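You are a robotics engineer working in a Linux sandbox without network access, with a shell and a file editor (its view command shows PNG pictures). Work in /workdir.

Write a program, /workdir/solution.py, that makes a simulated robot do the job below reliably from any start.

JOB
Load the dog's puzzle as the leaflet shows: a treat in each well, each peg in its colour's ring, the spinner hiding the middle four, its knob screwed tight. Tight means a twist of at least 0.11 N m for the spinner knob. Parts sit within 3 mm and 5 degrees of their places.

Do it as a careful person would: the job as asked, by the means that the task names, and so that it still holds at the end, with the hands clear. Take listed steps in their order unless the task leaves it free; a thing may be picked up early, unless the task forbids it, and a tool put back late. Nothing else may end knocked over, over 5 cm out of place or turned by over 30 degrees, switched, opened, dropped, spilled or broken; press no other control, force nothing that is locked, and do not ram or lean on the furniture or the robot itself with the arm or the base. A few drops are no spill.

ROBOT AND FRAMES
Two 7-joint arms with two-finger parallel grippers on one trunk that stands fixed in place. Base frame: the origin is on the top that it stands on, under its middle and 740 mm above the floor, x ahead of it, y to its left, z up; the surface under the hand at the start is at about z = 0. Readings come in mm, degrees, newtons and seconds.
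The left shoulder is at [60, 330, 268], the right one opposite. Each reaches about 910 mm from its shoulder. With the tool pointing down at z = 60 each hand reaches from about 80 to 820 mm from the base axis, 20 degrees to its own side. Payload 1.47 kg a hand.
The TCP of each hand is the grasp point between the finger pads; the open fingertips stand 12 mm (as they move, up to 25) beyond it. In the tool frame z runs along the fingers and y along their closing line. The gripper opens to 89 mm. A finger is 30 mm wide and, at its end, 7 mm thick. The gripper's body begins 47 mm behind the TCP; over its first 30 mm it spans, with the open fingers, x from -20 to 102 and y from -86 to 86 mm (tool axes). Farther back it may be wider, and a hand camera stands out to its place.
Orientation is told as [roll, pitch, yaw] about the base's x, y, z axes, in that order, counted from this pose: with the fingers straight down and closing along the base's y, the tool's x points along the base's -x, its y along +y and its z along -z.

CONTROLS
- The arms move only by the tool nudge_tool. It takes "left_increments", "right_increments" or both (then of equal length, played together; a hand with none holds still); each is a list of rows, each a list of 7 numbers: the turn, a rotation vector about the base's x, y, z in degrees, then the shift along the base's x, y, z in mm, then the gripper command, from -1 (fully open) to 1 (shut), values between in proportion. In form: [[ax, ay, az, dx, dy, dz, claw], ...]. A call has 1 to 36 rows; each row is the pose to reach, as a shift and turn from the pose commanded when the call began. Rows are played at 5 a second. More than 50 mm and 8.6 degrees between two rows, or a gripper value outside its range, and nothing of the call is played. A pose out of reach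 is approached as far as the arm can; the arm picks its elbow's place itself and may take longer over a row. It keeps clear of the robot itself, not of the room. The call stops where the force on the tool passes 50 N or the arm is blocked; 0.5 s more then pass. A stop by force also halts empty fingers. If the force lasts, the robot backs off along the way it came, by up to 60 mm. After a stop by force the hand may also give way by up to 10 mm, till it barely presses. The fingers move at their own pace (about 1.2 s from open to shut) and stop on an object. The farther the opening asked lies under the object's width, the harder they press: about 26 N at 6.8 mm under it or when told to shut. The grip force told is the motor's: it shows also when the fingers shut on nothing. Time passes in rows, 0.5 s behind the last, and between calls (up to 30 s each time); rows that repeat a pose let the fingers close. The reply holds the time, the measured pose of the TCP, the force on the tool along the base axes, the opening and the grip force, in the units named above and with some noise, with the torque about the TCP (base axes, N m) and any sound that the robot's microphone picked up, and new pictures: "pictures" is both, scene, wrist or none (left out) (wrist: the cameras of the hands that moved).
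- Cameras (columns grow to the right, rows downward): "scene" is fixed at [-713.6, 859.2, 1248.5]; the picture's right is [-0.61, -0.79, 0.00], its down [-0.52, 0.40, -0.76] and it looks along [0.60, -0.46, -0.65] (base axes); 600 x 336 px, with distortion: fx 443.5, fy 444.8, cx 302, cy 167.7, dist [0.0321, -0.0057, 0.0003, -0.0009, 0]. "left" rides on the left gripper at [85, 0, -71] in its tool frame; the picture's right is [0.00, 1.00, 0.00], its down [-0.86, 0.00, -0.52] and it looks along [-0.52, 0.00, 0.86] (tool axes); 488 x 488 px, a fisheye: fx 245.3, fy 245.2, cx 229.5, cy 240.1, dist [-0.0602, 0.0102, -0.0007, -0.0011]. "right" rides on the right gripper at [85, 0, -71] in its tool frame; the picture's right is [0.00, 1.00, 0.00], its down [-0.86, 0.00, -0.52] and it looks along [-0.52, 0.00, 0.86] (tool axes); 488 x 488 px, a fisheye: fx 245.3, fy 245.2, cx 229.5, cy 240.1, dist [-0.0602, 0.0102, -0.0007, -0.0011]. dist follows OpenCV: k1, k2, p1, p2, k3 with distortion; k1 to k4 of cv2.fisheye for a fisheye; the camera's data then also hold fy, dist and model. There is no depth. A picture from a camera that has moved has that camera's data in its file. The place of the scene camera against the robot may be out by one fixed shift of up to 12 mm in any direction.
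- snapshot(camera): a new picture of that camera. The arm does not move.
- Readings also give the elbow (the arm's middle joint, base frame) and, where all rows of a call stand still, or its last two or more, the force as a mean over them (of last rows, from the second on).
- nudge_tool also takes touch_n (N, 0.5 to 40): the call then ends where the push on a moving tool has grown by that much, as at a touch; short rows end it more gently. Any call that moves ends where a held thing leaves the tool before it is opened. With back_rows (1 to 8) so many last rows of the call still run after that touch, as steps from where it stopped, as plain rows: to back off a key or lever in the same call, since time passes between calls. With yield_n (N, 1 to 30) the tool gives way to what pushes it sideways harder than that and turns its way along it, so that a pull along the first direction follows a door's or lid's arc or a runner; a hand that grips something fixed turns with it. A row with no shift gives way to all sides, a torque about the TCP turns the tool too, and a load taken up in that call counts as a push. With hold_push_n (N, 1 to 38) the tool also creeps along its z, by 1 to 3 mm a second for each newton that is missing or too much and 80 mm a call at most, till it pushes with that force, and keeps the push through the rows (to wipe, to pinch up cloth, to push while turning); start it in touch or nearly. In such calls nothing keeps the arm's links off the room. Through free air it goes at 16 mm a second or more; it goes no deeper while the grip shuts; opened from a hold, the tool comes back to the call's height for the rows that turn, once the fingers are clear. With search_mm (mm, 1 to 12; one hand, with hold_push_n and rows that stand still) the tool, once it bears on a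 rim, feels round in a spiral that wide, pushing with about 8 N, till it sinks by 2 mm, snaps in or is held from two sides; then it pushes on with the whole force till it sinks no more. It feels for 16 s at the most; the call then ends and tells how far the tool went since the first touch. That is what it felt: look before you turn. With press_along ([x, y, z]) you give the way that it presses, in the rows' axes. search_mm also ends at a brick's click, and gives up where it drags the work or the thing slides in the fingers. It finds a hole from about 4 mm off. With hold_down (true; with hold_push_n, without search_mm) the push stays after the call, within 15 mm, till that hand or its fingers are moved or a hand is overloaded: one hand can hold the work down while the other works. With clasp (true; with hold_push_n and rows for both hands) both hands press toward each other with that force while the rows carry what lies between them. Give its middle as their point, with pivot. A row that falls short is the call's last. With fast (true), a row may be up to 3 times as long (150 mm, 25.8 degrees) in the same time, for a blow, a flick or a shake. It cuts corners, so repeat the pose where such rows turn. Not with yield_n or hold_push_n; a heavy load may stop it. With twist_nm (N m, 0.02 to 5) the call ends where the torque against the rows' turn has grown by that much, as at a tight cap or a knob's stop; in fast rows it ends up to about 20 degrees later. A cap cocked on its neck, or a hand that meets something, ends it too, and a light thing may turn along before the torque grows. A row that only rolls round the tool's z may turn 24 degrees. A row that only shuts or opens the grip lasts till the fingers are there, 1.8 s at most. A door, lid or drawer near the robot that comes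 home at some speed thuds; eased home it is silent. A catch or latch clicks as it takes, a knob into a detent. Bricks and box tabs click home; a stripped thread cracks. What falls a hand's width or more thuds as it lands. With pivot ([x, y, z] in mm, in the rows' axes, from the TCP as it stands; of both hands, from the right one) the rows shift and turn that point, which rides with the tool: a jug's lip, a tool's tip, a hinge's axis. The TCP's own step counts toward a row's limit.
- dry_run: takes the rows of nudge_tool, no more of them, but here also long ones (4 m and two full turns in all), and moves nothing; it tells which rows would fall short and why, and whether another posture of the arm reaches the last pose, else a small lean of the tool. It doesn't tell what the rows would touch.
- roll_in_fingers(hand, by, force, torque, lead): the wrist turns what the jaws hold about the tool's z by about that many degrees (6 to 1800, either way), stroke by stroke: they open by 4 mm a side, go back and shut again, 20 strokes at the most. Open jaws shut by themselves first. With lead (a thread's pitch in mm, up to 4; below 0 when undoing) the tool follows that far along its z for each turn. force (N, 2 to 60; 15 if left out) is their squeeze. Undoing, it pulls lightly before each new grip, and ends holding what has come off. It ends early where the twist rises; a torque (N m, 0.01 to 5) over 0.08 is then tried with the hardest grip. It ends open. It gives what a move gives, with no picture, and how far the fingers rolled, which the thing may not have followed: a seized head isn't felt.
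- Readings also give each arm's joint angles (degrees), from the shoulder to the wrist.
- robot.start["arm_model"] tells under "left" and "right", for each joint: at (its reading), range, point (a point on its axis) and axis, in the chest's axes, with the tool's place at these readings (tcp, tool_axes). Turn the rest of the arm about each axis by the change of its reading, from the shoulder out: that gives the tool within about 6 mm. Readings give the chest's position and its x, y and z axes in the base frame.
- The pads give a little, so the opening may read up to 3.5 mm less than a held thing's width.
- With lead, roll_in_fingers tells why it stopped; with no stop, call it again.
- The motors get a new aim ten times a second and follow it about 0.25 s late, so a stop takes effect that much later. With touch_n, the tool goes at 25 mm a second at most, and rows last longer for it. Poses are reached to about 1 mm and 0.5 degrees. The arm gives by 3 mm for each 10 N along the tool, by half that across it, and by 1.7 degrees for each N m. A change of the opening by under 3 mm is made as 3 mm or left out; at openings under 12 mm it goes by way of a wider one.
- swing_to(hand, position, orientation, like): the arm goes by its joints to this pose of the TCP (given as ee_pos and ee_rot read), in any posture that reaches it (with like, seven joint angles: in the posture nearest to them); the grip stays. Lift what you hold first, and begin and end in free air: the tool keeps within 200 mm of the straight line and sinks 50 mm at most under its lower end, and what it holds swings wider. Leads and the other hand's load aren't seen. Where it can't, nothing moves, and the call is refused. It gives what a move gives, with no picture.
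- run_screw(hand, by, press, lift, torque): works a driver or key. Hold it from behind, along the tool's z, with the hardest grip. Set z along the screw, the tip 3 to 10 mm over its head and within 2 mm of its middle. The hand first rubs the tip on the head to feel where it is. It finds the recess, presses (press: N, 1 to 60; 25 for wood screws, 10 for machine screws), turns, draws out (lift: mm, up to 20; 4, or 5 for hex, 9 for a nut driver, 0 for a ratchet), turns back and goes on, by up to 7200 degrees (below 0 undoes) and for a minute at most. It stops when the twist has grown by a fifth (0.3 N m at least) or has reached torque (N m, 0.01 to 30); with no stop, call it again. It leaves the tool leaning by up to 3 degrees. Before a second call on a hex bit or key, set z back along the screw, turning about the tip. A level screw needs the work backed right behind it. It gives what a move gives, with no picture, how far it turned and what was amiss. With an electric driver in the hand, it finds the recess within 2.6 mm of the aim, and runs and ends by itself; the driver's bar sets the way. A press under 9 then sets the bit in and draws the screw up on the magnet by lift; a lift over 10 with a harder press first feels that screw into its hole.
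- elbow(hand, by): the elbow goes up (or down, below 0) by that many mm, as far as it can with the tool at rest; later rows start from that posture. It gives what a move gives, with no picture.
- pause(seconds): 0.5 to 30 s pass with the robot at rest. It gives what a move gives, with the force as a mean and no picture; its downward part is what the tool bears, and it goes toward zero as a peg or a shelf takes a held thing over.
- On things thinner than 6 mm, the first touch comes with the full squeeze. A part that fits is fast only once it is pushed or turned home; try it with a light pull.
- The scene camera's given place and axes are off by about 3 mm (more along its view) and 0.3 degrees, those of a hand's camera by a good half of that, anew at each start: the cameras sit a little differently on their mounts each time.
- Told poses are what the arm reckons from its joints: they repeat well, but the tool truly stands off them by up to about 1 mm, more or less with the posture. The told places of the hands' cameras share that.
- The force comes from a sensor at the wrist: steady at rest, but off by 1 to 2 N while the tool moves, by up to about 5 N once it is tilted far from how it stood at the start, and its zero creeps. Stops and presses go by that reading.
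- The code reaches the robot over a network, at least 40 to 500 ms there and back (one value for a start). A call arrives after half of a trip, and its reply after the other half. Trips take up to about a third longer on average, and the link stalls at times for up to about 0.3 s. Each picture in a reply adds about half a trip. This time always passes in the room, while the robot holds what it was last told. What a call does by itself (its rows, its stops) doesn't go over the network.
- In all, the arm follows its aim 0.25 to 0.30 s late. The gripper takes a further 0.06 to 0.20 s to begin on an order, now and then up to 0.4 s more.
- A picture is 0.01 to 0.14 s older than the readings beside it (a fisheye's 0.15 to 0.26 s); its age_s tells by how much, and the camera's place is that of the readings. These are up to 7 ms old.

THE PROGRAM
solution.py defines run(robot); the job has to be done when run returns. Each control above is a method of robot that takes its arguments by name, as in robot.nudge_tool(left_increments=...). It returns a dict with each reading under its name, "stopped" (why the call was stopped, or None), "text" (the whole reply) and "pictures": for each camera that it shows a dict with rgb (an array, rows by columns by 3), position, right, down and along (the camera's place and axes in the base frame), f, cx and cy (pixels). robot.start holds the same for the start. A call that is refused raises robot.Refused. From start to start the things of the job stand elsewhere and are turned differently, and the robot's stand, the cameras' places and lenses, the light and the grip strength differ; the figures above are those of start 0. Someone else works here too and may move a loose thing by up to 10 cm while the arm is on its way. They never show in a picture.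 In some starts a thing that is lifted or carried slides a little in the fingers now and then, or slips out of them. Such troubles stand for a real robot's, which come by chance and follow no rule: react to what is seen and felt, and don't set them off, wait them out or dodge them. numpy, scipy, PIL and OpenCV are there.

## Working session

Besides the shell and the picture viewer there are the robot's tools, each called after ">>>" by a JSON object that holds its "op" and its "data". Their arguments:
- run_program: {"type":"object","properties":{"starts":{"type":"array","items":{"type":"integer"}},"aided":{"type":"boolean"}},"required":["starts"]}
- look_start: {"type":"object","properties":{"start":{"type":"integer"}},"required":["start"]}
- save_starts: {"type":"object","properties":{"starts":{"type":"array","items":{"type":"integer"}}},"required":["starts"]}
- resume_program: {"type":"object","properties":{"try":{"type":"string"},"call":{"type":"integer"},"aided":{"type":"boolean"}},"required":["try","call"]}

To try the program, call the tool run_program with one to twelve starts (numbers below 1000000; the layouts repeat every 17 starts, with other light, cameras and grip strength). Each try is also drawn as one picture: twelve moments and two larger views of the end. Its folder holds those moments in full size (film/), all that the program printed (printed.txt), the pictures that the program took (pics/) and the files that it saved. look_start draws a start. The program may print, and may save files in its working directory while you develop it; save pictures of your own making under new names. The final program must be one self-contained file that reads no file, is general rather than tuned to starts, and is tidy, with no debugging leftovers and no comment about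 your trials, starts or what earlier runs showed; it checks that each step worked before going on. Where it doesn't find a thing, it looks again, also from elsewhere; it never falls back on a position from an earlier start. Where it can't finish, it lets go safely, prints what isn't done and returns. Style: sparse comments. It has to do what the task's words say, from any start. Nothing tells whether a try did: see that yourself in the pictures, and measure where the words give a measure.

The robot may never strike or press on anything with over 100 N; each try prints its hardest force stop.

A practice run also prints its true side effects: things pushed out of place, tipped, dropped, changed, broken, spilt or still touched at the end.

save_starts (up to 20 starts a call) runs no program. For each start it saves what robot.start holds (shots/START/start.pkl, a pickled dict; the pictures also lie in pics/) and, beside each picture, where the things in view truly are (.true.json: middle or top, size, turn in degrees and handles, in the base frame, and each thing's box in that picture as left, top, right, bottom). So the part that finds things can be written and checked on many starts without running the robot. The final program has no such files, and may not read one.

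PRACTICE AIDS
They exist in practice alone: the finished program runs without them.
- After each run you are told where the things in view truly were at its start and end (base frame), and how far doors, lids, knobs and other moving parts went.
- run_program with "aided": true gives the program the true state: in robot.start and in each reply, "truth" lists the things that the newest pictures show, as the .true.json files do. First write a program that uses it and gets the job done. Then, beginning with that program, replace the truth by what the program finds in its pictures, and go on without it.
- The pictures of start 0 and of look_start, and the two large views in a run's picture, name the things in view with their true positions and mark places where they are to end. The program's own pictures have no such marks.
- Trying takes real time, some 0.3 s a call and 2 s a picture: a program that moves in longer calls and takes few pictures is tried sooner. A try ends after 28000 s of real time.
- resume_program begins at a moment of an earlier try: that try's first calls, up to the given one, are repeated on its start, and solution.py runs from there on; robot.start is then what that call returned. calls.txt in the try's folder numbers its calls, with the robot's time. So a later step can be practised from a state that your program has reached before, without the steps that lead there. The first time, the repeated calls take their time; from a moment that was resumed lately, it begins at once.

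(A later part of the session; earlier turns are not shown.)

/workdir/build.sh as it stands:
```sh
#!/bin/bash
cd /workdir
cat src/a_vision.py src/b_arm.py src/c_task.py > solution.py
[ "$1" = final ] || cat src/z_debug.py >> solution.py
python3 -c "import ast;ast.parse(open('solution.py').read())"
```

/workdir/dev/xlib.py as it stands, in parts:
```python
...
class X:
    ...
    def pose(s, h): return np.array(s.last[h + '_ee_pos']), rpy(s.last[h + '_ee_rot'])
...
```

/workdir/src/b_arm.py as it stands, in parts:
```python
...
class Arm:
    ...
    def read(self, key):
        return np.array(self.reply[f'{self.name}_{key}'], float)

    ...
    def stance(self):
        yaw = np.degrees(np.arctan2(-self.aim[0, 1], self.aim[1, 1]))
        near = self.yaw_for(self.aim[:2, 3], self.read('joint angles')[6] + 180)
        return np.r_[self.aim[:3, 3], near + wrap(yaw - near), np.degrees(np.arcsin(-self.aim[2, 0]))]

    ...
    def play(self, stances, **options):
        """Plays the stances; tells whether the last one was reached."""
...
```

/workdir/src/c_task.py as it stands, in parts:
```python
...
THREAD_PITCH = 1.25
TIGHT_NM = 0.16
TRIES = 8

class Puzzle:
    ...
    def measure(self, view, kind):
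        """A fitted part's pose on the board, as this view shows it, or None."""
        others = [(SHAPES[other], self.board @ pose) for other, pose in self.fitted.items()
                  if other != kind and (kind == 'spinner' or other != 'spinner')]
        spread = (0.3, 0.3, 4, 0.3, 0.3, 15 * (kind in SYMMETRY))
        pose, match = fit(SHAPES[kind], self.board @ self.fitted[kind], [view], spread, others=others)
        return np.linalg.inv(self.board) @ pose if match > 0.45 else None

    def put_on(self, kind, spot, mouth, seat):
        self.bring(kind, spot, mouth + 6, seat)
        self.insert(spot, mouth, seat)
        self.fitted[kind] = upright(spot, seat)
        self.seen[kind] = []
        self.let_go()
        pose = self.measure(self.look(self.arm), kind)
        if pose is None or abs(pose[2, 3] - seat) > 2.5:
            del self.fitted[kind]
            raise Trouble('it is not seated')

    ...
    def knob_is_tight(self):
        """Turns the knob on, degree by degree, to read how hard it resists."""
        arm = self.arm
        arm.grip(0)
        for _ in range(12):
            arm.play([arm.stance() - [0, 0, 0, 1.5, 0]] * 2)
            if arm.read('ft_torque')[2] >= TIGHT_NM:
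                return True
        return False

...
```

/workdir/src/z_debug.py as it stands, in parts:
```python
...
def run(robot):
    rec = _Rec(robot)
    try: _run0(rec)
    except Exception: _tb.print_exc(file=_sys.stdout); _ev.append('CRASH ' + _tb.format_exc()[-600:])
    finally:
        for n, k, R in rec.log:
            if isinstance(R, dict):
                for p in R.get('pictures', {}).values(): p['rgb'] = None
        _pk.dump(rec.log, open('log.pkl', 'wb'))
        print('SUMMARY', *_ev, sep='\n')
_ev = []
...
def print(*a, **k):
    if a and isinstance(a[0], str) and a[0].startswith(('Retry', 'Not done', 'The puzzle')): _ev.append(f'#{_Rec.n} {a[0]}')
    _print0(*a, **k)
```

View /tmp/m.png

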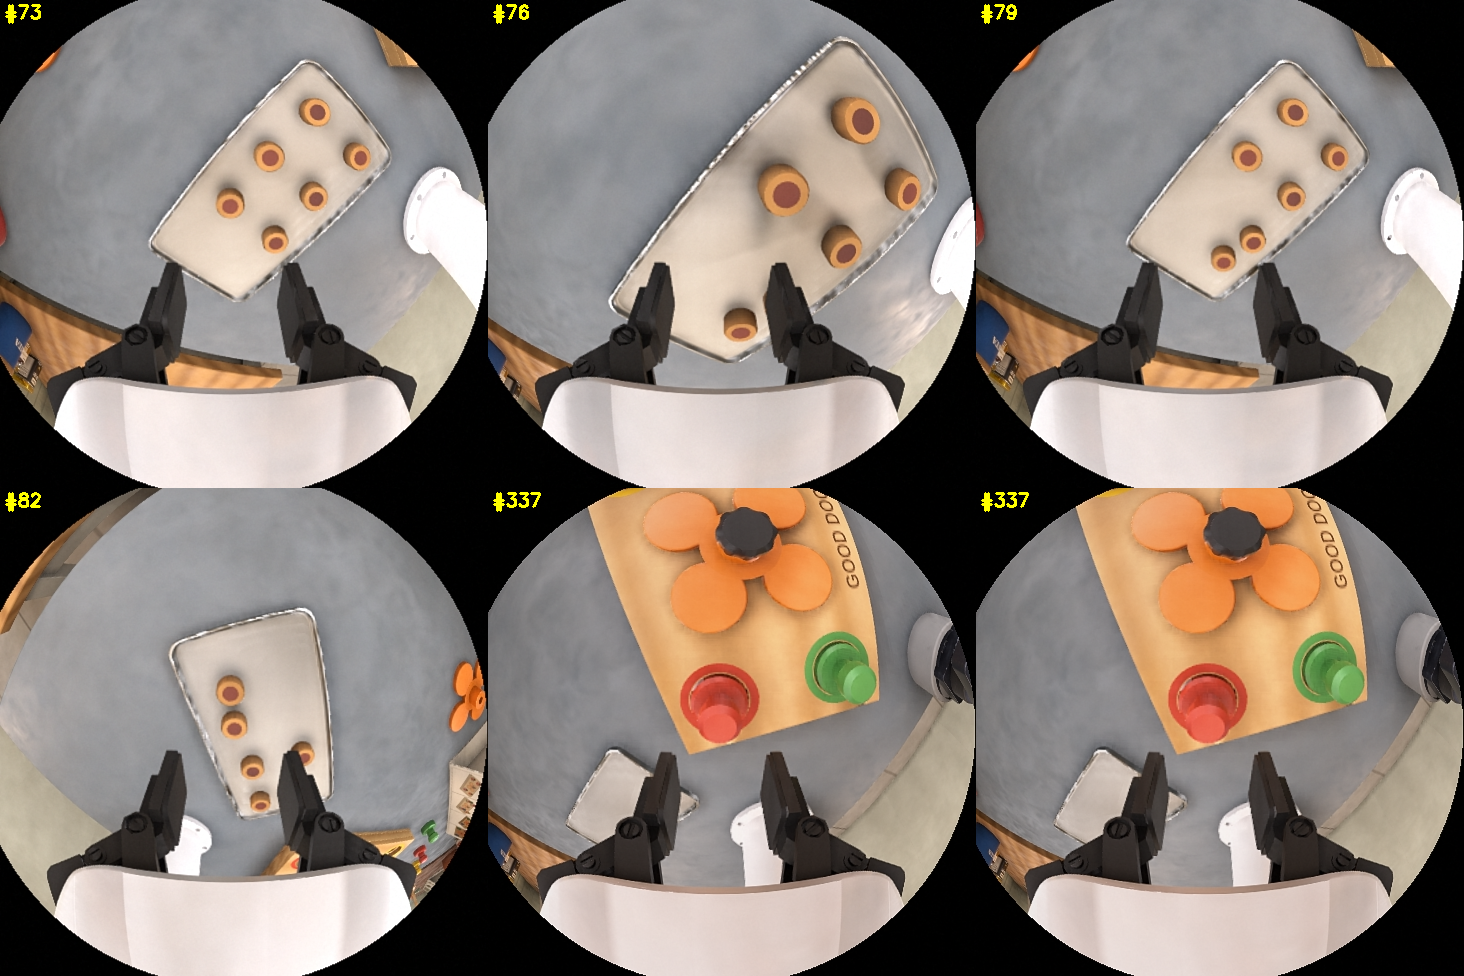

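```bash
cd /workdir && python3 - <<'EOF'
s=open('src/c_task.py').read()
s=s.replace("if match > 0.45 else None","if match > 0.25 else None").replace("abs(pose[2, 3] - seat) > 2.5","abs(pose[2, 3] - seat) > 4")
s=s.replace("TIGHT_NM = 0.16","TIGHT_NM = 0.2").replace("for _ in range(12):\n            arm.play([arm.stance() - ","for _ in range(20):\n            arm.play([arm.stance() - ")
s=s.replace("TRIES = 8","TRIES = 4")
open('src/c_task.py','w').write(s)
s=open('src/z_debug.py').read()
s=s.replace("print('SUMMARY'","print('-' * 2600 + '\\nSUMMARY'")
open('src/z_debug.py','w').write(s)
EOF
./build.sh
```

```text
(no output)
```

>>> {"op": "run_program", "data": {"starts": [2,3,4,5,6,7,8,10,11,12,13,15]}}

```text
start 2: the program ran to its end; ended at 553 s after 290 calls; force stops 0; side effects: none; picture: runs/009_start2/film.png
truly, at the start (base frame, mm): dog puzzle board middle [234.0, -97.0, 39.0], turned 15.0 degrees; dog treat middle [202.0, 306.0, 12.0], turned -82.0 degrees; dog treat middle [205.0, 251.0, 12.0], turned -82.0 degrees; dog treat middle [217.0, 194.0, 12.0], turned -82.0 degrees; dog treat middle [221.0, 135.0, 12.0], turned -82.0 degrees; dog treat middle [259.0, 312.0, 12.0], turned -82.0 degrees; dog treat middle [263.0, 257.0, 12.0], turned -82.0 degrees; dog treat middle [273.0, 203.0, 12.0], turned -82.0 degrees; dog treat middle [279.0, 145.0, 12.0], turned -82.0 degrees; puzzle peg middle [533.0, -415.0, 26.0], turned 173.0 degrees; puzzle peg middle [267.0, -352.0, 26.0], turned -4.0 degrees; puzzle peg middle [450.0, -321.0, 26.0], turned 91.0 degrees; puzzle peg middle [487.0, -192.0, 26.0], turned -50.0 degrees; clover spinner middle [464.0, 210.0, 14.0], turned -131.0 degrees; spinner knob middle [199.0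, -305.0, 10.0], turned 91.0 degrees; leaflet middle [686.0, -109.0, 133.0], turned -89.0 degrees
truly, at the end (base frame, mm): dog puzzle board middle [234.0, -97.0, 39.0], turned 15.0 degrees; dog treat middle [138.0, -177.0, 16.0], turned -29.0 degrees; dog treat middle [330.0, -18.0, 16.0], turned -167.0 degrees; puzzle peg middle [113.0, -75.0, 52.0], turned 62.0 degrees; puzzle peg middle [331.0, -18.0, 52.0], turned 172.0 degrees; puzzle peg middle [139.0, -175.0, 52.0], turned 139.0 degrees; puzzle peg middle [357.0, -119.0, 52.0], turned -76.0 degrees; clover spinner middle [235.0, -97.0, 50.0], turned -165.0 degrees; spinner knob middle [234.0, -97.0, 75.0], turned 141.0 degrees; treat tin middle [240.0, 225.0, 5.0], turned -82.0 degrees; dog lead middle [695.0, 376.0, 11.0], turned -75.0 degrees
----------------------------------------------------------------------------------------------------------------------------------------------------------------------------------------------------------------------------------------------------------------------------------------------------------------------------------------------------------------------------------------------------------------------------------------------------------------------------------------------------------------------------------------------------------------------------------------------------------------------------------------------------------------------------------------------------------------------------------------------------------------------------------------------------------------------------------------------------------------------------------------------------------------------------------------------------------------------------------------------------------------------------------------------------------------------------------------------------------------------------------------------------------------------------------------------------------------------------------------------------------------------------------------------------------------------------------------------------------------------------------------------------------------------------------------------------------------------------------------------------------------------------------------------------------------------------------------------------------------------------------------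------------------------------------------------------------------------------------------------------------------------------------------------------------------------------------------------------------------------------------------------------------------------------------------------------------------------------------------------------------------------------------------------------------------------------------------------------------------------------------------------------------------------------------------------------------------------------------------------------------------------------------------------------------------------------------------------------------------------------------------------------------------------------------------------------------------------------------------------------------------------------------------------------------------------
SUMMARY
#290 The puzzle is loaded.

start 3: the program ran to its end; ended at 571 s after 296 calls; force stops 0; side effects: none; picture: runs/009_start3/film.png
truly, at the start (base frame, mm): dog puzzle board middle [270.0, -77.0, 39.0], turned 16.0 degrees; dog treat middle [294.0, 360.0, 12.0], turned -92.0 degrees; dog treat middle [288.0, 305.0, 12.0], turned -92.0 degrees; dog treat middle [289.0, 247.0, 12.0], turned -92.0 degrees; dog treat middle [283.0, 188.0, 12.0], turned -92.0 degrees; dog treat middle [352.0, 356.0, 12.0], turned -92.0 degrees; dog treat middle [346.0, 301.0, 12.0], turned -92.0 degrees; dog treat middle [347.0, 245.0, 12.0], turned -92.0 degrees; dog treat middle [342.0, 187.0, 12.0], turned -92.0 degrees; puzzle peg middle [450.0, -262.0, 26.0], turned 14.0 degrees; puzzle peg middle [526.0, -256.0, 26.0], turned 127.0 degrees; puzzle peg middle [363.0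, -270.0, 26.0], turned 96.0 degrees; puzzle peg middle [225.0, -348.0, 26.0], turned 124.0 degrees; clover spinner middle [487.0, 225.0, 14.0], turned -169.0 degrees; spinner knob middle [465.0, -328.0, 10.0], turned -70.0 degrees; leaflet middle [684.0, -65.0, 133.0], turned -90.0 degrees
truly, at the end (base frame, mm): dog puzzle board middle [270.0, -77.0, 39.0], turned 16.0 degrees; dog treat middle [175.0, -158.0, 16.0], turned -130.0 degrees; dog treat middle [392.0, -95.0, 16.0], turned -105.0 degrees; dog treat middle [147.0, -58.0, 16.0], turned 9.0 degrees; dog treat middle [364.0, 4.0, 16.0], turned -72.0 degrees; puzzle peg middle [147.0, -58.0, 52.0], turned -142.0 degrees; puzzle peg middle [364.0, 5.0, 52.0], turned -84.0 degrees; puzzle peg middle [176.0, -158.0, 52.0], turned 2.0 degrees; puzzle peg middle [392.0, -96.0, 52.0], turned -80.0 degrees; clover spinner middle [270.0, -77.0, 50.0], turned 106.0 degrees; spinner knob middle [270.0, -77.0, 75.0], turned -11.0 degrees; treat tin middle [317.0, 273.0, 5.0], turned -92.0 degrees; dog lead middle [695.0, 426.0, 11.0], turned -75.0 degrees
-------------------------------------------------------------------------------------------------------------------------------------------------------------------------------------------------------------------------------------------------------------------------------------------------------------------------------------------------------------------------------------------------------------------------------------------------------------------------------------------------------------------------------------------------------------------------------------------------------------------------------------------------------------------------------------------------------------------------------------------------------------------------------------------------------------------------------------------------------------------------------------------------------------------------------------------------------------------------------------------------------------------------------------------------------------------------------------------------------------------------------------------------------------------------------------------------------------------------------------------------------------------------------------------------------------------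--------------------------------------------------------------------------------------------------------------------------------------------------------------------------------------------------------------------------------------------------------------------------------------------------------------------------------------------------------------------------------------------------------------------------------------------------------------------------------------------------------------------------------------------------------------------------------------------------------------------------------------------------------------------------------------------------------------------------------------------------------------------------------------------------------------------------------------------------------------------------------------------------------------------------------------------------------------------------------------------------------------------------------------------------------------------------------------------------------------------------------------------------------------------------------------------------------------
SUMMARY
#16 Retrying: not where it was
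#296 The puzzle is loaded.

start 4: the program ran to its end; ended at 620 s after 306 calls; force stops 0; side effects: none; picture: runs/009_start4/film.png
truly, at the start (base frame, mm): dog puzzle board middle [337.0, -26.0, 39.0], turned 171.0 degrees; dog treat middle [256.0, 381.0, 12.0], turned -84.0 degrees; dog treat middle [258.0, 326.0, 12.0], turned -84.0 degrees; dog treat middle [267.0, 268.0, 12.0], turned -84.0 degrees; dog treat middle [270.0, 209.0, 12.0], turned -84.0 degrees; dog treat middle [314.0, 385.0, 12.0], turned -84.0 degrees; dog treat middle [316.0, 330.0, 12.0], turned -84.0 degrees; dog treat middle [325.0, 275.0, 12.0], turned -84.0 degrees; dog treat middle [328.0, 217.0, 12.0], turned -84.0 degrees; puzzle peg middle [544.0, -378.0, 26.0], turned -70.0 degrees; puzzle peg middle [323.0, -206.0, 26.0], turned 96.0 degrees; puzzle peg middle [211.0, -295.0, 26.0], turned 80.0 degrees; puzzle peg middle [451.0, -285.0, 26.0], turned -73.0 degrees; clover spinner middle [495.0, 288.0, 14.0], turned -132.0 degrees; spinner knob middle [321.0, -405.0, 10.0], turned 19.0 degrees; treat tin middle [292.0, 298.0, 5.0], turned -84.0 degrees
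truly, at the end (base frame, mm): dog puzzle board middle [337.0, -26.0, 39.0], turned 170.0 degrees; dog treat middle [234.0, 44.0, 16.0], turned -116.0 degrees; dog treat middle [217.0, -59.0, 16.0], turned 76.0 degrees; puzzle peg middle [439.0, -96.0, 52.0], turned 98.0 degrees; puzzle peg middle [217.0, -59.0, 52.0], turned -25.0 degrees; puzzle peg middle [457.0, 7.0, 52.0], turned -118.0 degrees; puzzle peg middle [234.0, 44.0, 52.0], turned 124.0 degrees; clover spinner middle [337.0, -26.0, 50.0], turned 171.0 degrees; spinner knob middle [337.0, -26.0, 75.0], turned 64.0 degrees; treat tin middle [292.0, 298.0, 5.0], turned -84.0 degrees; dog lead middle [695.0, 426.0, 11.0], turned -75.0 degrees
--------------------------------------------------------------------------------------------------------------------------------------------------------------------------------------------------------------------------------------------------------------------------------------------------------------------------------------------------------------------------------------------------------------------------------------------------------------------------------------------------------------------------------------------------------------------------------------------------------------------------------------------------------------------------------------------------------------------------------------------------------------------------------------------------------------------------------------------------------------------------------------------------------------------------------------------------------------------------------------------------------------------------------------------------------------------------------------------------------------------------------------------------------------------------------------------------------------------------------------------------------------------------------------------------------------------------------------------------------------------------------------------------------------------------------------------------------------------------------------------------------------------------------------------------------------------------------------------------------------------------------------------------------------------------------------------------------------------------------------------------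-------------------------------------------------------------------------------------------------------------------------------------------------------------------------------------------------------------------------------------------------------------------------------------------------------------------------------------------------------------------------------------------------------------------------------------------------------------------------------------------------------------------------------------------------------------------------------------------------------------------------------------------------------------------------------------------------------------------------------------------------------------------------------
SUMMARY
#75 Retrying: not where it was
#306 The puzzle is loaded.

start 5: the program ran to its end; ended at 600 s after 292 calls; force stops 0; side effects: none; picture: runs/009_start5/film.png
truly, at the start (base frame, mm): dog puzzle board middle [331.0, 81.0, 39.0], turned -5.0 degrees; dog treat middle [216.0, 467.0, 12.0], turned -77.0 degrees; dog treat middle [225.0, 412.0, 12.0], turned -77.0 degrees; dog treat middle [241.0, 356.0, 12.0], turned -77.0 degrees; dog treat middle [251.0, 298.0, 12.0], turned -77.0 degrees; dog treat middle [273.0, 478.0, 12.0], turned -77.0 degrees; dog treat middle [282.0, 423.0, 12.0], turned -77.0 degrees; dog treat middle [297.0, 370.0, 12.0], turned -77.0 degrees; dog treat middle [308.0, 313.0, 12.0], turned -77.0 degrees; puzzle peg middle [399.0, -355.0, 26.0], turned 53.0 degrees; puzzle peg middle [425.0, -123.0, 26.0], turned 133.0 degrees; puzzle peg middle [338.0, -100.0, 26.0], turned -146.0 degrees; puzzle peg middle [313.0, -298.0, 26.0], turned -120.0 degrees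; clover spinner middle [472.0, 392.0, 14.0], turned 132.0 degrees; spinner knob middle [527.0, -155.0, 10.0], turned 127.0 degrees; treat tin middle [262.0, 389.0, 5.0], turned -77.0 degrees
truly, at the end (base frame, mm): dog puzzle board middle [331.0, 81.0, 39.0], turned -5.0 degrees; dog treat middle [215.0, 38.0, 16.0], turned -121.0 degrees; dog treat middle [448.0, 122.0, 16.0], turned 104.0 degrees; dog treat middle [222.0, 140.0, 16.0], turned -130.0 degrees; puzzle peg middle [223.0, 142.0, 52.0], turned -92.0 degrees; puzzle peg middle [447.0, 124.0, 52.0], turned -48.0 degrees; puzzle peg middle [214.0, 39.0, 52.0], turned 92.0 degrees; puzzle peg middle [439.0, 20.0, 52.0], turned -115.0 degrees; clover spinner middle [331.0, 80.0, 50.0], turned 85.0 degrees; spinner knob middle [331.0, 81.0, 75.0], turned 163.0 degrees; treat tin middle [262.0, 389.0, 5.0], turned -77.0 degrees; can of pet food middle [705.0, -505.0, 55.0], turned -115.0 degrees
-----------------------------------------------------------------------------------------------------------------------------------------------------------------------------------------------------------------------------------------------------------------------------------------------------------------------------------------------------------------------------------------------------------------------------------------------------------------------------------------------------------------------------------------------------------------------------------------------------------------------------------------------------------------------------------------------------------------------------------------------------------------------------------------------------------------------------------------------------------------------------------------------------------------------------------------------------------------------------------------------------------------------------------------------------------------------------------------------------------------------------------------------------------------------------------------------------------------------------------------------------------------------------------------------------------------------------------------------------------------------------------------------------------------------------------------------------------------------------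-----------------------------------------------------------------------------------------------------------------------------------------------------------------------------------------------------------------------------------------------------------------------------------------------------------------------------------------------------------------------------------------------------------------------------------------------------------------------------------------------------------------------------------------------------------------------------------------------------------------------------------------------------------------------------------------------------------------------------------------------------------------------------------------------------------------------------------------------------------------------------------------------------------------------------------------------------------------------------------------------------------------------------------------------------------------------------------
SUMMARY
#292 The puzzle is loaded.

start 6: the program ran to its end; ended at 578 s after 294 calls; force stops 0; side effects: none; picture: runs/009_start6/film.png
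truly, at the start (base frame, mm): dog puzzle board middle [269.0, 19.0, 39.0], turned 80.0 degrees; dog treat middle [251.0, 483.0, 12.0], turned -105.0 degrees; dog treat middle [233.0, 430.0, 12.0], turned -105.0 degrees; dog treat middle [222.0, 374.0, 12.0], turned -105.0 degrees; dog treat middle [204.0, 317.0, 12.0], turned -105.0 degrees; dog treat middle [306.0, 466.0, 12.0], turned -105.0 degrees; dog treat middle [289.0, 414.0, 12.0], turned -105.0 degrees; dog treat middle [278.0, 360.0, 12.0], turned -105.0 degrees; dog treat middle [261.0, 304.0, 12.0], turned -105.0 degrees; puzzle peg middle [319.0, -372.0, 26.0], turned 144.0 degrees; puzzle peg middle [529.0, -209.0, 26.0], turned 116.0 degrees; puzzle peg middle [365.0, -229.0, 26.0], turned 111.0 degrees; puzzle peg middle [465.0, -79.0, 26.0], turned 95.0 degrees; clover spinner middle [468.0, 369.0, 14.0], turned 69.0 degrees; spinner knob middle [389.0, -316.0, 10.0], turned -171.0 degrees; treat tin middle [256.0, 393.0, 5.0], turned -105.0 degrees
truly, at the end (base frame, mm): dog puzzle board middle [269.0, 19.0, 39.0], turned 80.0 degrees; dog treat middle [300.0, -101.0, 16.0], turned -57.0 degrees; dog treat middle [238.0, 139.0, 16.0], turned -156.0 degrees; puzzle peg middle [199.0, -83.0, 52.0], turned -57.0 degrees; puzzle peg middle [237.0, 139.0, 52.0], turned -39.0 degrees; puzzle peg middle [300.0, -101.0, 52.0], turned 67.0 degrees; puzzle peg middle [340.0, 121.0, 52.0], turned 79.0 degrees; clover spinner middle [270.0, 18.0, 50.0], turned -10.0 degrees; spinner knob middle [269.0, 19.0, 75.0], turned -92.0 degrees; treat tin middle [256.0, 393.0, 5.0], turned -105.0 degrees; can of pet food middle [705.0, -505.0, 55.0], turned -115.0 degrees
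------------------------------------------------------------------------------------------------------------------------------------------------------------------------------------------------------------------------------------------------------------------------------------------------------------------------------------------------------------------------------------------------------------------------------------------------------------------------------------------------------------------------------------------------------------------------------------------------------------------------------------------------------------------------------------------------------------------------------------------------------------------------------------------------------------------------------------------------------------------------------------------------------------------------------------------------------------------------------------------------------------------------------------------------------------------------------------------------------------------------------------------------------------------------------------------------------------------------------------------------------------------------------------------------------------------------------------------------------------------------------------------------------------------------------------------------------------------------------------------------------------------------------------------------------------------------------------------------------------------------------------------------------------------------------------------------------------------------------------------------------------------------------------------------------------------------------------------------------------------------------------------------------------------------------------------------------------------------------------------------------------------------------------------------------------------------------------------------------------------------------------------------------------------------------------------------------------------------------------------------------------------------------------------------------------------------------------------------------------------------------------------------------------------------------------------------------------------------------------------------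--------------------------------
SUMMARY
#214 Retrying: not where it was
#294 The puzzle is loaded.

start 7: the program ran to its end; ended at 568 s after 294 calls; force stops 0; side effects: none; picture: runs/009_start7/film.png
truly, at the start (base frame, mm): dog puzzle board middle [364.0, -245.0, 39.0], turned -20.0 degrees; dog treat middle [248.0, 157.0, 12.0], turned -119.0 degrees; dog treat middle [218.0, 111.0, 12.0], turned -119.0 degrees; dog treat middle [193.0, 59.0, 12.0], turned -119.0 degrees; dog treat middle [160.0, 9.0, 12.0], turned -119.0 degrees; dog treat middle [298.0, 127.0, 12.0], turned -119.0 degrees; dog treat middle [268.0, 81.0, 12.0], turned -119.0 degrees; dog treat middle [243.0, 31.0, 12.0], turned -119.0 degrees; dog treat middle [212.0, -18.0, 12.0], turned -119.0 degrees; puzzle peg middle [480.0, -439.0, 26.0], turned -158.0 degrees; puzzle peg middle [131.0, -565.0, 26.0], turned -4.0 degrees; puzzle peg middle [329.0, -462.0, 26.0], turned -98.0 degrees; puzzle peg middle [241.0, -522.0, 26.0], turned -138.0 degrees; clover spinner middle [515.0, 71.0, 14.0], turned -133.0 degrees; spinner knob middle [231.0, -591.0, 10.0], turned -150.0 degrees; treat tin middle [230.0, 69.0, 5.0], turned -119.0 degrees
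truly, at the end (base frame, mm): dog puzzle board middle [364.0, -245.0, 39.0], turned -20.0 degrees; dog treat middle [453.0, -332.0, 16.0], turned -33.0 degrees; dog treat middle [240.0, -257.0, 16.0], turned -131.0 degrees; dog treat middle [275.0, -158.0, 16.0], turned -95.0 degrees; dog treat middle [322.0, -265.0, 16.0], turned 59.0 degrees; dog treat middle [488.0, -234.0, 16.0], turned 95.0 degrees; dog treat middle [383.0, -287.0, 16.0], turned -107.0 degrees; dog treat middle [407.0, -226.0, 16.0], turned -111.0 degrees; dog treat middle [344.0, -203.0, 16.0], turned -177.0 degrees; puzzle peg middle [275.0, -159.0, 52.0], turned -55.0 degrees; puzzle peg middle [488.0, -234.0, 52.0], turned -48.0 degrees; puzzle peg middle [240.0, -256.0, 52.0], turned 171.0 degrees; puzzle peg middle [453.0, -332.0, 52.0], turned -91.0 degrees; clover spinner middle [364.0, -245.0, 50.0], turned 160.0 degrees; spinner knob middle [364.0, -245.0, 75.0], turned -48.0 degrees; fruit hopper middle [260.0, 675.0, 23.0], turned -90.0 degrees
------------------------------------------------------------------------------------------------------------------------------------------------------------------------------------------------------------------------------------------------------------------------------------------------------------------------------------------------------------------------------------------------------------------------------------------------------------------------------------------------------------------------------------------------------------------------------------------------------------------------------------------------------------------------------------------------------------------------------------------------------------------------------------------------------------------------------------------------------------------------------------------------------------------------------------------------------------------------------------------------------------------------------------------------------------------------------------------------------------------------------------------------------------------------------------------------------------------------------------------------------------------------------------------------------------------------------------------------------------------------------------------------------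--------------------------------------------------------------------------------------------------------------------------------------------------------------------------------------------------------------------------------------------------------------------------------------------------------------------------------------------------------------------------------------------------------------------------------------------------------------------------------------------------------------------------------------------------------------------------------------------------------------------------------------------------------------------------------------------------------------------------------------------------------------------------------------------------------------------------------------------------------------------------------------------------------------------------------------------------------------------------------------------------------------------------------------------------------------------------------------------------------------------------
SUMMARY
#179 Retrying: not where it was
#294 The puzzle is loaded.

start 8: the program ran to its end; ended at 547 s after 294 calls; force stops 0; side effects: none; picture: runs/009_start8/film.png
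truly, at the start (base frame, mm): dog puzzle board middle [352.0, 10.0, 39.0], turned -170.0 degrees; dog treat middle [301.0, 478.0, 12.0], turned -123.0 degrees; dog treat middle [268.0, 434.0, 12.0], turned -123.0 degrees; dog treat middle [239.0, 384.0, 12.0], turned -123.0 degrees; dog treat middle [204.0, 336.0, 12.0], turned -123.0 degrees; dog treat middle [348.0, 445.0, 12.0], turned -123.0 degrees; dog treat middle [316.0, 401.0, 12.0], turned -123.0 degrees; dog treat middle [288.0, 353.0, 12.0], turned -123.0 degrees; dog treat middle [254.0, 306.0, 12.0], turned -123.0 degrees; puzzle peg middle [361.0, -342.0, 26.0], turned -42.0 degrees; puzzle peg middle [239.0, -167.0, 26.0], turned -55.0 degrees; puzzle peg middle [308.0, -250.0, 26.0], turned 14.0 degrees; puzzle peg middle [381.0, -211.0, 26.0], turned -72.0 degrees; clover spinner middle [495.0, 304.0, 14.0], turned 6.0 degrees; spinner knob middle [168.0, -225.0, 10.0], turned 66.0 degrees; treat tin middle [277.0, 392.0, 5.0], turned -123.0 degrees
truly, at the end (base frame, mm): dog puzzle board middle [352.0, 9.0, 39.0], turned -170.0 degrees; dog treat middle [250.0, -61.0, 16.0], turned -141.0 degrees; dog treat middle [454.0, 80.0, 16.0], turned 142.0 degrees; puzzle peg middle [473.0, -22.0, 52.0], turned -23.0 degrees; puzzle peg middle [250.0, -61.0, 52.0], turned 157.0 degrees; puzzle peg middle [455.0, 80.0, 52.0], turned 43.0 degrees; puzzle peg middle [232.0, 41.0, 52.0], turned 78.0 degrees; clover spinner middle [352.0, 10.0, 50.0], turned -80.0 degrees; spinner knob middle [352.0, 9.0, 75.0], turned -107.0 degrees; treat tin middle [277.0, 392.0, 5.0], turned -123.0 degrees; can of pet food middle [705.0, -505.0, 55.0], turned -115.0 degrees
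------------------------------------------------------------------------------------------------------------------------------------------------------------------------------------------------------------------------------------------------------------------------------------------------------------------------------------------------------------------------------------------------------------------------------------------------------------------------------------------------------------------------------------------------------------------------------------------------------------------------------------------------------------------------------------------------------------------------------------------------------------------------------------------------------------------------------------------------------------------------------------------------------------------------------------------------------------------------------------------------------------------------------------------------------------------------------------------------------------------------------------------------------------------------------------------------------------------------------------------------------------------------------------------------------------------------------------------------------------------------------------------------------------------------------------------------------------------------------------------------------------------------------------------------------------------------------------------------------------------------------------------------------------------------------------------------------------------------------------------------------------------------------------------------------------------------------------------------------------------------------------------------------------------------------------------------------------------------------------------------------------------------------------------------------------------------------------------------------------------------------------------------------------------------------------------------------------------------------------------------------------------------------------------------------------------------------------------------------------------------------------------------------------------------------------------------------------------------------------------------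----------------------------------------------------------------
SUMMARY
#294 The puzzle is loaded.

start 10: the program ran to its end; ended at 644 s after 314 calls; force stops 0; side effects: none; picture: runs/009_start10/film.png
truly, at the start (base frame, mm): dog puzzle board middle [340.0, 35.0, 39.0], turned -90.0 degrees; dog treat middle [289.0, 419.0, 12.0], turned -88.0 degrees; dog treat middle [286.0, 364.0, 12.0], turned -88.0 degrees; dog treat middle [292.0, 307.0, 12.0], turned -88.0 degrees; dog treat middle [290.0, 247.0, 12.0], turned -88.0 degrees; dog treat middle [346.0, 419.0, 12.0], turned -88.0 degrees; dog treat middle [345.0, 364.0, 12.0], turned -88.0 degrees; dog treat middle [349.0, 309.0, 12.0], turned -88.0 degrees; dog treat middle [349.0, 251.0, 12.0], turned -88.0 degrees; puzzle peg middle [133.0, -84.0, 26.0], turned 169.0 degrees; puzzle peg middle [152.0, 0.0, 26.0], turned -46.0 degrees; puzzle peg middle [328.0, -184.0, 26.0], turned -9.0 degrees; puzzle peg middle [507.0, 54.0, 26.0], turned -38.0 degrees; clover spinner middle [510.0, 316.0, 14.0], turned -85.0 degrees; spinner knob middle [511.0, -98.0, 10.0], turned 38.0 degrees; leaflet middle [674.0, -79.0, 133.0], turned -89.0 degrees
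truly, at the end (base frame, mm): dog puzzle board middle [340.0, 35.0, 39.0], turned -90.0 degrees; puzzle peg middle [393.0, 147.0, 52.0], turned 1.0 degrees; puzzle peg middle [392.0, -79.0, 52.0], turned 138.0 degrees; puzzle peg middle [288.0, 147.0, 52.0], turned -126.0 degrees; puzzle peg middle [288.0, -78.0, 52.0], turned 62.0 degrees; clover spinner middle [340.0, 34.0, 50.0], turned 180.0 degrees; spinner knob middle [340.0, 35.0, 75.0], turned 72.0 degrees; treat tin middle [318.0, 335.0, 5.0], turned -88.0 degrees; can of pet food middle [705.0, -505.0, 55.0], turned -115.0 degrees
--------------------------------------------------------------------------------------------------------------------------------------------------------------------------------------------------------------------------------------------------------------------------------------------------------------------------------------------------------------------------------------------------------------------------------------------------------------------------------------------------------------------------------------------------------------------------------------------------------------------------------------------------------------------------------------------------------------------------------------------------------------------------------------------------------------------------------------------------------------------------------------------------------------------------------------------------------------------------------------------------------------------------------------------------------------------------------------------------------------------------------------------------------------------------------------------------------------------------------------------------------------------------------------------------------------------------------------------------------------------------------------------------------------------------------------------------------------------------------------------------------------------------------------------------------------------------------------------------------------------------------------------------------------------------------------------------------------------------------------------------------------------------------------------------------------------------------------------------------------------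-------------------------------------------------------------------------------------------------------------------------------------------------------------------------------------------------------------------------------------------------------------------------------------------------------------------------------------------------------------------------------------------------------------------------------------------------------------------------------------------------------------------------------------------------------------------------------------------------------------------------------------------------------------
SUMMARY
#28 Retrying: not where it was
#314 The puzzle is loaded.

start 11: the program ran to its end; ended at 695 s after 346 calls; force stops 0; side effects: none; picture: runs/009_start11/film.png
truly, at the start (base frame, mm): dog puzzle board middle [345.0, -256.0, 39.0], turned -91.0 degrees; dog treat middle [134.0, 121.0, 12.0], turned -62.0 degrees; dog treat middle [157.0, 71.0, 12.0], turned -62.0 degrees; dog treat middle [188.0, 22.0, 12.0], turned -62.0 degrees; dog treat middle [213.0, -32.0, 12.0], turned -62.0 degrees; dog treat middle [186.0, 147.0, 12.0], turned -62.0 degrees; dog treat middle [209.0, 97.0, 12.0], turned -62.0 degrees; dog treat middle [238.0, 50.0, 12.0], turned -62.0 degrees; dog treat middle [263.0, -2.0, 12.0], turned -62.0 degrees; puzzle peg middle [426.0, -542.0, 26.0], turned -6.0 degrees; puzzle peg middle [310.0, -481.0, 26.0], turned -131.0 degrees; puzzle peg middle [164.0, -261.0, 26.0], turned -141.0 degrees; puzzle peg middle [514.0, -233.0, 26.0], turned 37.0 degrees; clover spinner middle [540.0, 54.0, 14.0], turned -179.0 degrees; spinner knob middle [539.0, -369.0, 10.0], turned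 145.0 degrees; leaflet middle [684.0, -265.0, 133.0], turned -90.0 degrees
truly, at the end (base frame, mm): dog puzzle board middle [345.0, -256.0, 39.0], turned -91.0 degrees; dog treat middle [291.0, -368.0, 16.0], turned 143.0 degrees; dog treat middle [395.0, -369.0, 16.0], turned 26.0 degrees; dog treat middle [294.0, -142.0, 16.0], turned -101.0 degrees; dog treat middle [399.0, -144.0, 16.0], turned -45.0 degrees; puzzle peg middle [399.0, -144.0, 52.0], turned -147.0 degrees; puzzle peg middle [395.0, -370.0, 52.0], turned 34.0 degrees; puzzle peg middle [295.0, -143.0, 52.0], turned 156.0 degrees; puzzle peg middle [291.0, -368.0, 52.0], turned 21.0 degrees; clover spinner middle [344.0, -257.0, 50.0], turned 89.0 degrees; spinner knob middle [345.0, -256.0, 75.0], turned -136.0 degrees; fruit hopper middle [260.0, 675.0, 23.0], turned -90.0 degrees; juicer auger middle [395.0, 695.0, 38.0], turned -90.0 degrees; pulp pot middle [260.0, 793.0, 43.0], turned -90.0 degrees; lid middle [705.0, 545.0, 126.0], turned -98.0 degrees; fruit pusher middle [160.0, 775.0, 46.0], turned -90.0 degrees
---------------------------------------------------------------------------------------------------------------------------------------------------------------------------------------------------------------------------------------------------------------------------------------------------------------------------------------------------------------------------------------------------------------------------------------------------------------------------------------------------------------------------------------------------------------------------------------------------------------------------------------------------------------------------------------------------------------------------------------------------------------------------------------------------------------------------------------------------------------------------------------------------------------------------------------------------------------------------------------------------------------------------------------------------------------------------------------------------------------------------------------------------------------------------------------------------------------------------------------------------------------------------------------------------------------------------------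----------------------------------------------------------------------------------------------------------------------------------------------------------------------------------------------------------------------------------------------------------------------------------------------------------------------------------------------------------------------------------------------------------------------------------------------------------------------------------------------------------------------------------------------------------------------------------------------------------------------------------------------------------------------------------------------------------------------------------------------------------------------------------------------------------------------------------------------------------------------------------------------------------------------------------------------------------------------------------------------------------------------------------------------------------------------------------------------------------------
SUMMARY
#29 Retrying: not where it was
#118 Retrying: it is not in the fingers
#283 Retrying: it is not in the fingers
#346 The puzzle is loaded.

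start 12: the program ran to its end; ended at 594 s after 313 calls; force stops 0; side effects: none; picture: runs/009_start12/film.png
truly, at the start (base frame, mm): dog puzzle board middle [290.0, 35.0, 39.0], turned -90.0 degrees; dog treat middle [169.0, 481.0, 12.0], turned -76.0 degrees; dog treat middle [179.0, 426.0, 12.0], turned -76.0 degrees; dog treat middle [196.0, 371.0, 12.0], turned -76.0 degrees; dog treat middle [207.0, 312.0, 12.0], turned -76.0 degrees; dog treat middle [225.0, 493.0, 12.0], turned -76.0 degrees; dog treat middle [236.0, 439.0, 12.0], turned -76.0 degrees; dog treat middle [252.0, 386.0, 12.0], turned -76.0 degrees; dog treat middle [264.0, 329.0, 12.0], turned -76.0 degrees; puzzle peg middle [305.0, -197.0, 26.0], turned 96.0 degrees; puzzle peg middle [328.0, -321.0, 26.0], turned 162.0 degrees; puzzle peg middle [87.0, -109.0, 26.0], turned -99.0 degrees; puzzle peg middle [457.0, -45.0, 26.0], turned 173.0 degrees; clover spinner middle [429.0, 332.0, 14.0], turned -117.0 degrees; spinner knob middle [116.0, -8.0, 10.0], turned -120.0 degrees; leaflet middle [634.0, 35.0, 133.0], turned -90.0 degrees
truly, at the end (base frame, mm): dog puzzle board middle [290.0, 35.0, 39.0], turned -90.0 degrees; dog treat middle [344.0, 147.0, 16.0], turned 165.0 degrees; puzzle peg middle [342.0, 148.0, 52.0], turned -173.0 degrees; puzzle peg middle [341.0, -78.0, 52.0], turned 141.0 degrees; puzzle peg middle [237.0, 148.0, 52.0], turned 142.0 degrees; puzzle peg middle [237.0, -78.0, 52.0], turned -20.0 degrees; clover spinner middle [290.0, 35.0, 50.0], turned -173.0 degrees; spinner knob middle [290.0, 35.0, 75.0], turned 19.0 degrees; treat tin middle [216.0, 404.0, 5.0], turned -76.0 degrees; can of pet food middle [655.0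, -505.0, 55.0], turned -115.0 degrees; dog lead middle [645.0, 526.0, 11.0], turned -75.0 degrees; can of pet food middle [685.0, -395.0, 55.0], turned -80.0 degrees
-------------------------------------------------------------------------------------------------------------------------------------------------------------------------------------------------------------------------------------------------------------------------------------------------------------------------------------------------------------------------------------------------------------------------------------------------------------------------------------------------------------------------------------------------------------------------------------------------------------------------------------------------------------------------------------------------------------------------------------------------------------------------------------------------------------------------------------------------------------------------------------------------------------------------------------------------------------------------------------------------------------------------------------------------------------------------------------------------------------------------------------------------------------------------------------------------------------------------------------------------------------------------------------------------------------------------------------------------------------------------------------------------------------------------------------------------------------------------------------------------------------------------------------------------------------------------------------------------------------------------------------------------------------------------------------------------------------------------------------------------------------------------------------------------------------------------------------------------------------------------------------------------------------------------------------------------------------------------------------------------------------------------------------------------------------------------------------------------------------------------------------------------------------------------------------------------------------------------------------------------------------------------------------------------------------------------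-------------------------------------------------------------------------------------------------------------------------------------------------------------------------------------------------------
SUMMARY
#109 Retrying: not where it was
#313 The puzzle is loaded.

start 13: the program ran to its end; ended at 606 s after 299 calls; force stops 0; side effects: none; picture: runs/009_start13/film.png
truly, at the start (base frame, mm): dog puzzle board middle [275.0, -14.0, 39.0], turned -93.0 degrees; dog treat middle [214.0, 414.0, 12.0], turned -81.0 degrees; dog treat middle [218.0, 359.0, 12.0], turned -81.0 degrees; dog treat middle [231.0, 302.0, 12.0], turned -81.0 degrees; dog treat middle [236.0, 243.0, 12.0], turned -81.0 degrees; dog treat middle [271.0, 421.0, 12.0], turned -81.0 degrees; dog treat middle [276.0, 366.0, 12.0], turned -81.0 degrees; dog treat middle [288.0, 312.0, 12.0], turned -81.0 degrees; dog treat middle [294.0, 254.0, 12.0], turned -81.0 degrees; puzzle peg middle [300.0, -352.0, 26.0], turned 140.0 degrees; puzzle peg middle [142.0, -223.0, 26.0], turned 21.0 degrees; puzzle peg middle [487.0, -87.0, 26.0], turned -72.0 degrees; puzzle peg middle [486.0, 10.0, 26.0], turned 176.0 degrees; clover spinner middle [493.0, 381.0, 14.0], turned 73.0 degrees; spinner knob middle [422.0, -243.0, 10.0], turned 24.0 degrees; leaflet middle [684.0, -26.0, 133.0], turned -92.0 degrees
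truly, at the end (base frame, mm): dog puzzle board middle [275.0, -14.0, 39.0], turned -93.0 degrees; dog treat middle [333.0, 96.0, 16.0], turned 168.0 degrees; puzzle peg middle [333.0, 96.0, 52.0], turned -157.0 degrees; puzzle peg middle [321.0, -130.0, 52.0], turned 72.0 degrees; puzzle peg middle [229.0, 101.0, 52.0], turned 138.0 degrees; puzzle peg middle [216.0, -124.0, 52.0], turned -38.0 degrees; clover spinner middle [275.0, -14.0, 50.0], turned -3.0 degrees; spinner knob middle [275.0, -14.0, 75.0], turned 83.0 degrees; treat tin middle [254.0, 333.0, 5.0], turned -81.0 degrees; can of pet food middle [705.0, -505.0, 55.0], turned -115.0 degrees
---------------------------------------------------------------------------------------------------------------------------------------------------------------------------------------------------------------------------------------------------------------------------------------------------------------------------------------------------------------------------------------------------------------------------------------------------------------------------------------------------------------------------------------------------------------------------------------------------------------------------------------------------------------------------------------------------------------------------------------------------------------------------------------------------------------------------------------------------------------------------------------------------------------------------------------------------------------------------------------------------------------------------------------------------------------------------------------------------------------------------------------------------------------------------------------------------------------------------------------------------------------------------------------------------------------------------------------------------------------------------------------------------------------------------------------------------------------------------------------------------------------------------------------------------------------------------------------------------------------------------------------------------------------------------------------------------------------------------------------------------------------------------------------------------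------------------------------------------------------------------------------------------------------------------------------------------------------------------------------------------------------------------------------------------------------------------------------------------------------------------------------------------------------------------------------------------------------------------------------------------------------------------------------------------------------------------------------------------------------------------------------------------------------------------------------------------------------------------------------------------------------------------------------
SUMMARY
#21 Retrying: not where it was
#299 The puzzle is loaded.

start 15: the program ran to its end; ended at 788 s after 362 calls; force stops 0; side effects: none; picture: runs/009_start15/film.png
truly, at the start (base frame, mm): dog puzzle board middle [386.0, 58.0, 39.0], turned -14.0 degrees; dog treat middle [267.0, 443.0, 12.0], turned -110.0 degrees; dog treat middle [245.0, 392.0, 12.0], turned -110.0 degrees; dog treat middle [229.0, 336.0, 12.0], turned -110.0 degrees; dog treat middle [206.0, 282.0, 12.0], turned -110.0 degrees; dog treat middle [321.0, 422.0, 12.0], turned -110.0 degrees; dog treat middle [300.0, 371.0, 12.0], turned -110.0 degrees; dog treat middle [284.0, 318.0, 12.0], turned -110.0 degrees; dog treat middle [262.0, 264.0, 12.0], turned -110.0 degrees; puzzle peg middle [531.0, -308.0, 26.0], turned 81.0 degrees; puzzle peg middle [360.0, -177.0, 26.0], turned -35.0 degrees; puzzle peg middle [444.0, -189.0, 26.0], turned 44.0 degrees; puzzle peg middle [227.0, -234.0, 26.0], turned -60.0 degrees; clover spinner middle [461.0, 280.0, 14.0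], turned 17.0 degrees; spinner knob middle [492.0, -119.0, 10.0], turned 62.0 degrees; treat tin middle [264.0, 353.0, 5.0], turned -110.0 degrees
truly, at the end (base frame, mm): dog puzzle board middle [386.0, 58.0, 39.0], turned -14.0 degrees; dog treat middle [288.0, 136.0, 16.0], turned -150.0 degrees; puzzle peg middle [289.0, 136.0, 52.0], turned -98.0 degrees; puzzle peg middle [508.0, 82.0, 52.0], turned 146.0 degrees; puzzle peg middle [264.0, 34.0, 52.0], turned -28.0 degrees; puzzle peg middle [483.0, -19.0, 52.0], turned -26.0 degrees; clover spinner middle [387.0, 58.0, 50.0], turned -14.0 degrees; spinner knob middle [386.0, 58.0, 75.0], turned -138.0 degrees; treat tin middle [264.0, 353.0, 5.0], turned -110.0 degrees; can of pet food middle [705.0, -505.0, 55.0], turned -115.0 degrees
-----------------------------------------------------------------------------------------------------------------------------------------------------------------------------------------------------------------------------------------------------------------------------------------------------------------------------------------------------------------------------------------------------------------------------------------------------------------------------------------------------------------------------------------------------------------------------------------------------------------------------------------------------------------------------------------------------------------------------------------------------------------------------------------------------------------------------------------------------------------------------------------------------------------------------------------------------------------------------------------------------------------------------------------------------------------------------------------------------------------------------------------------------------------------------------------------------------------------------------------------------------------------------------------------------------------------------------------------------------------------------------------------------------------------------------------------------------------------------------------------------------------------------------------------------------------------------------------------------------------------------------------------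-----------------------------------------------------------------------------------------------------------------------------------------------------------------------------------------------------------------------------------------------------------------------------------------------------------------------------------------------------------------------------------------------------------------------------------------------------------------------------------------------------------------------------------------------------------------------------------------------------------------------------------------------------------------------------------------------------------------------------------------------------------------------------------------------------------------------------------------------------------------------------------------------------------------
SUMMARY
#362 The puzzle is loaded.
```

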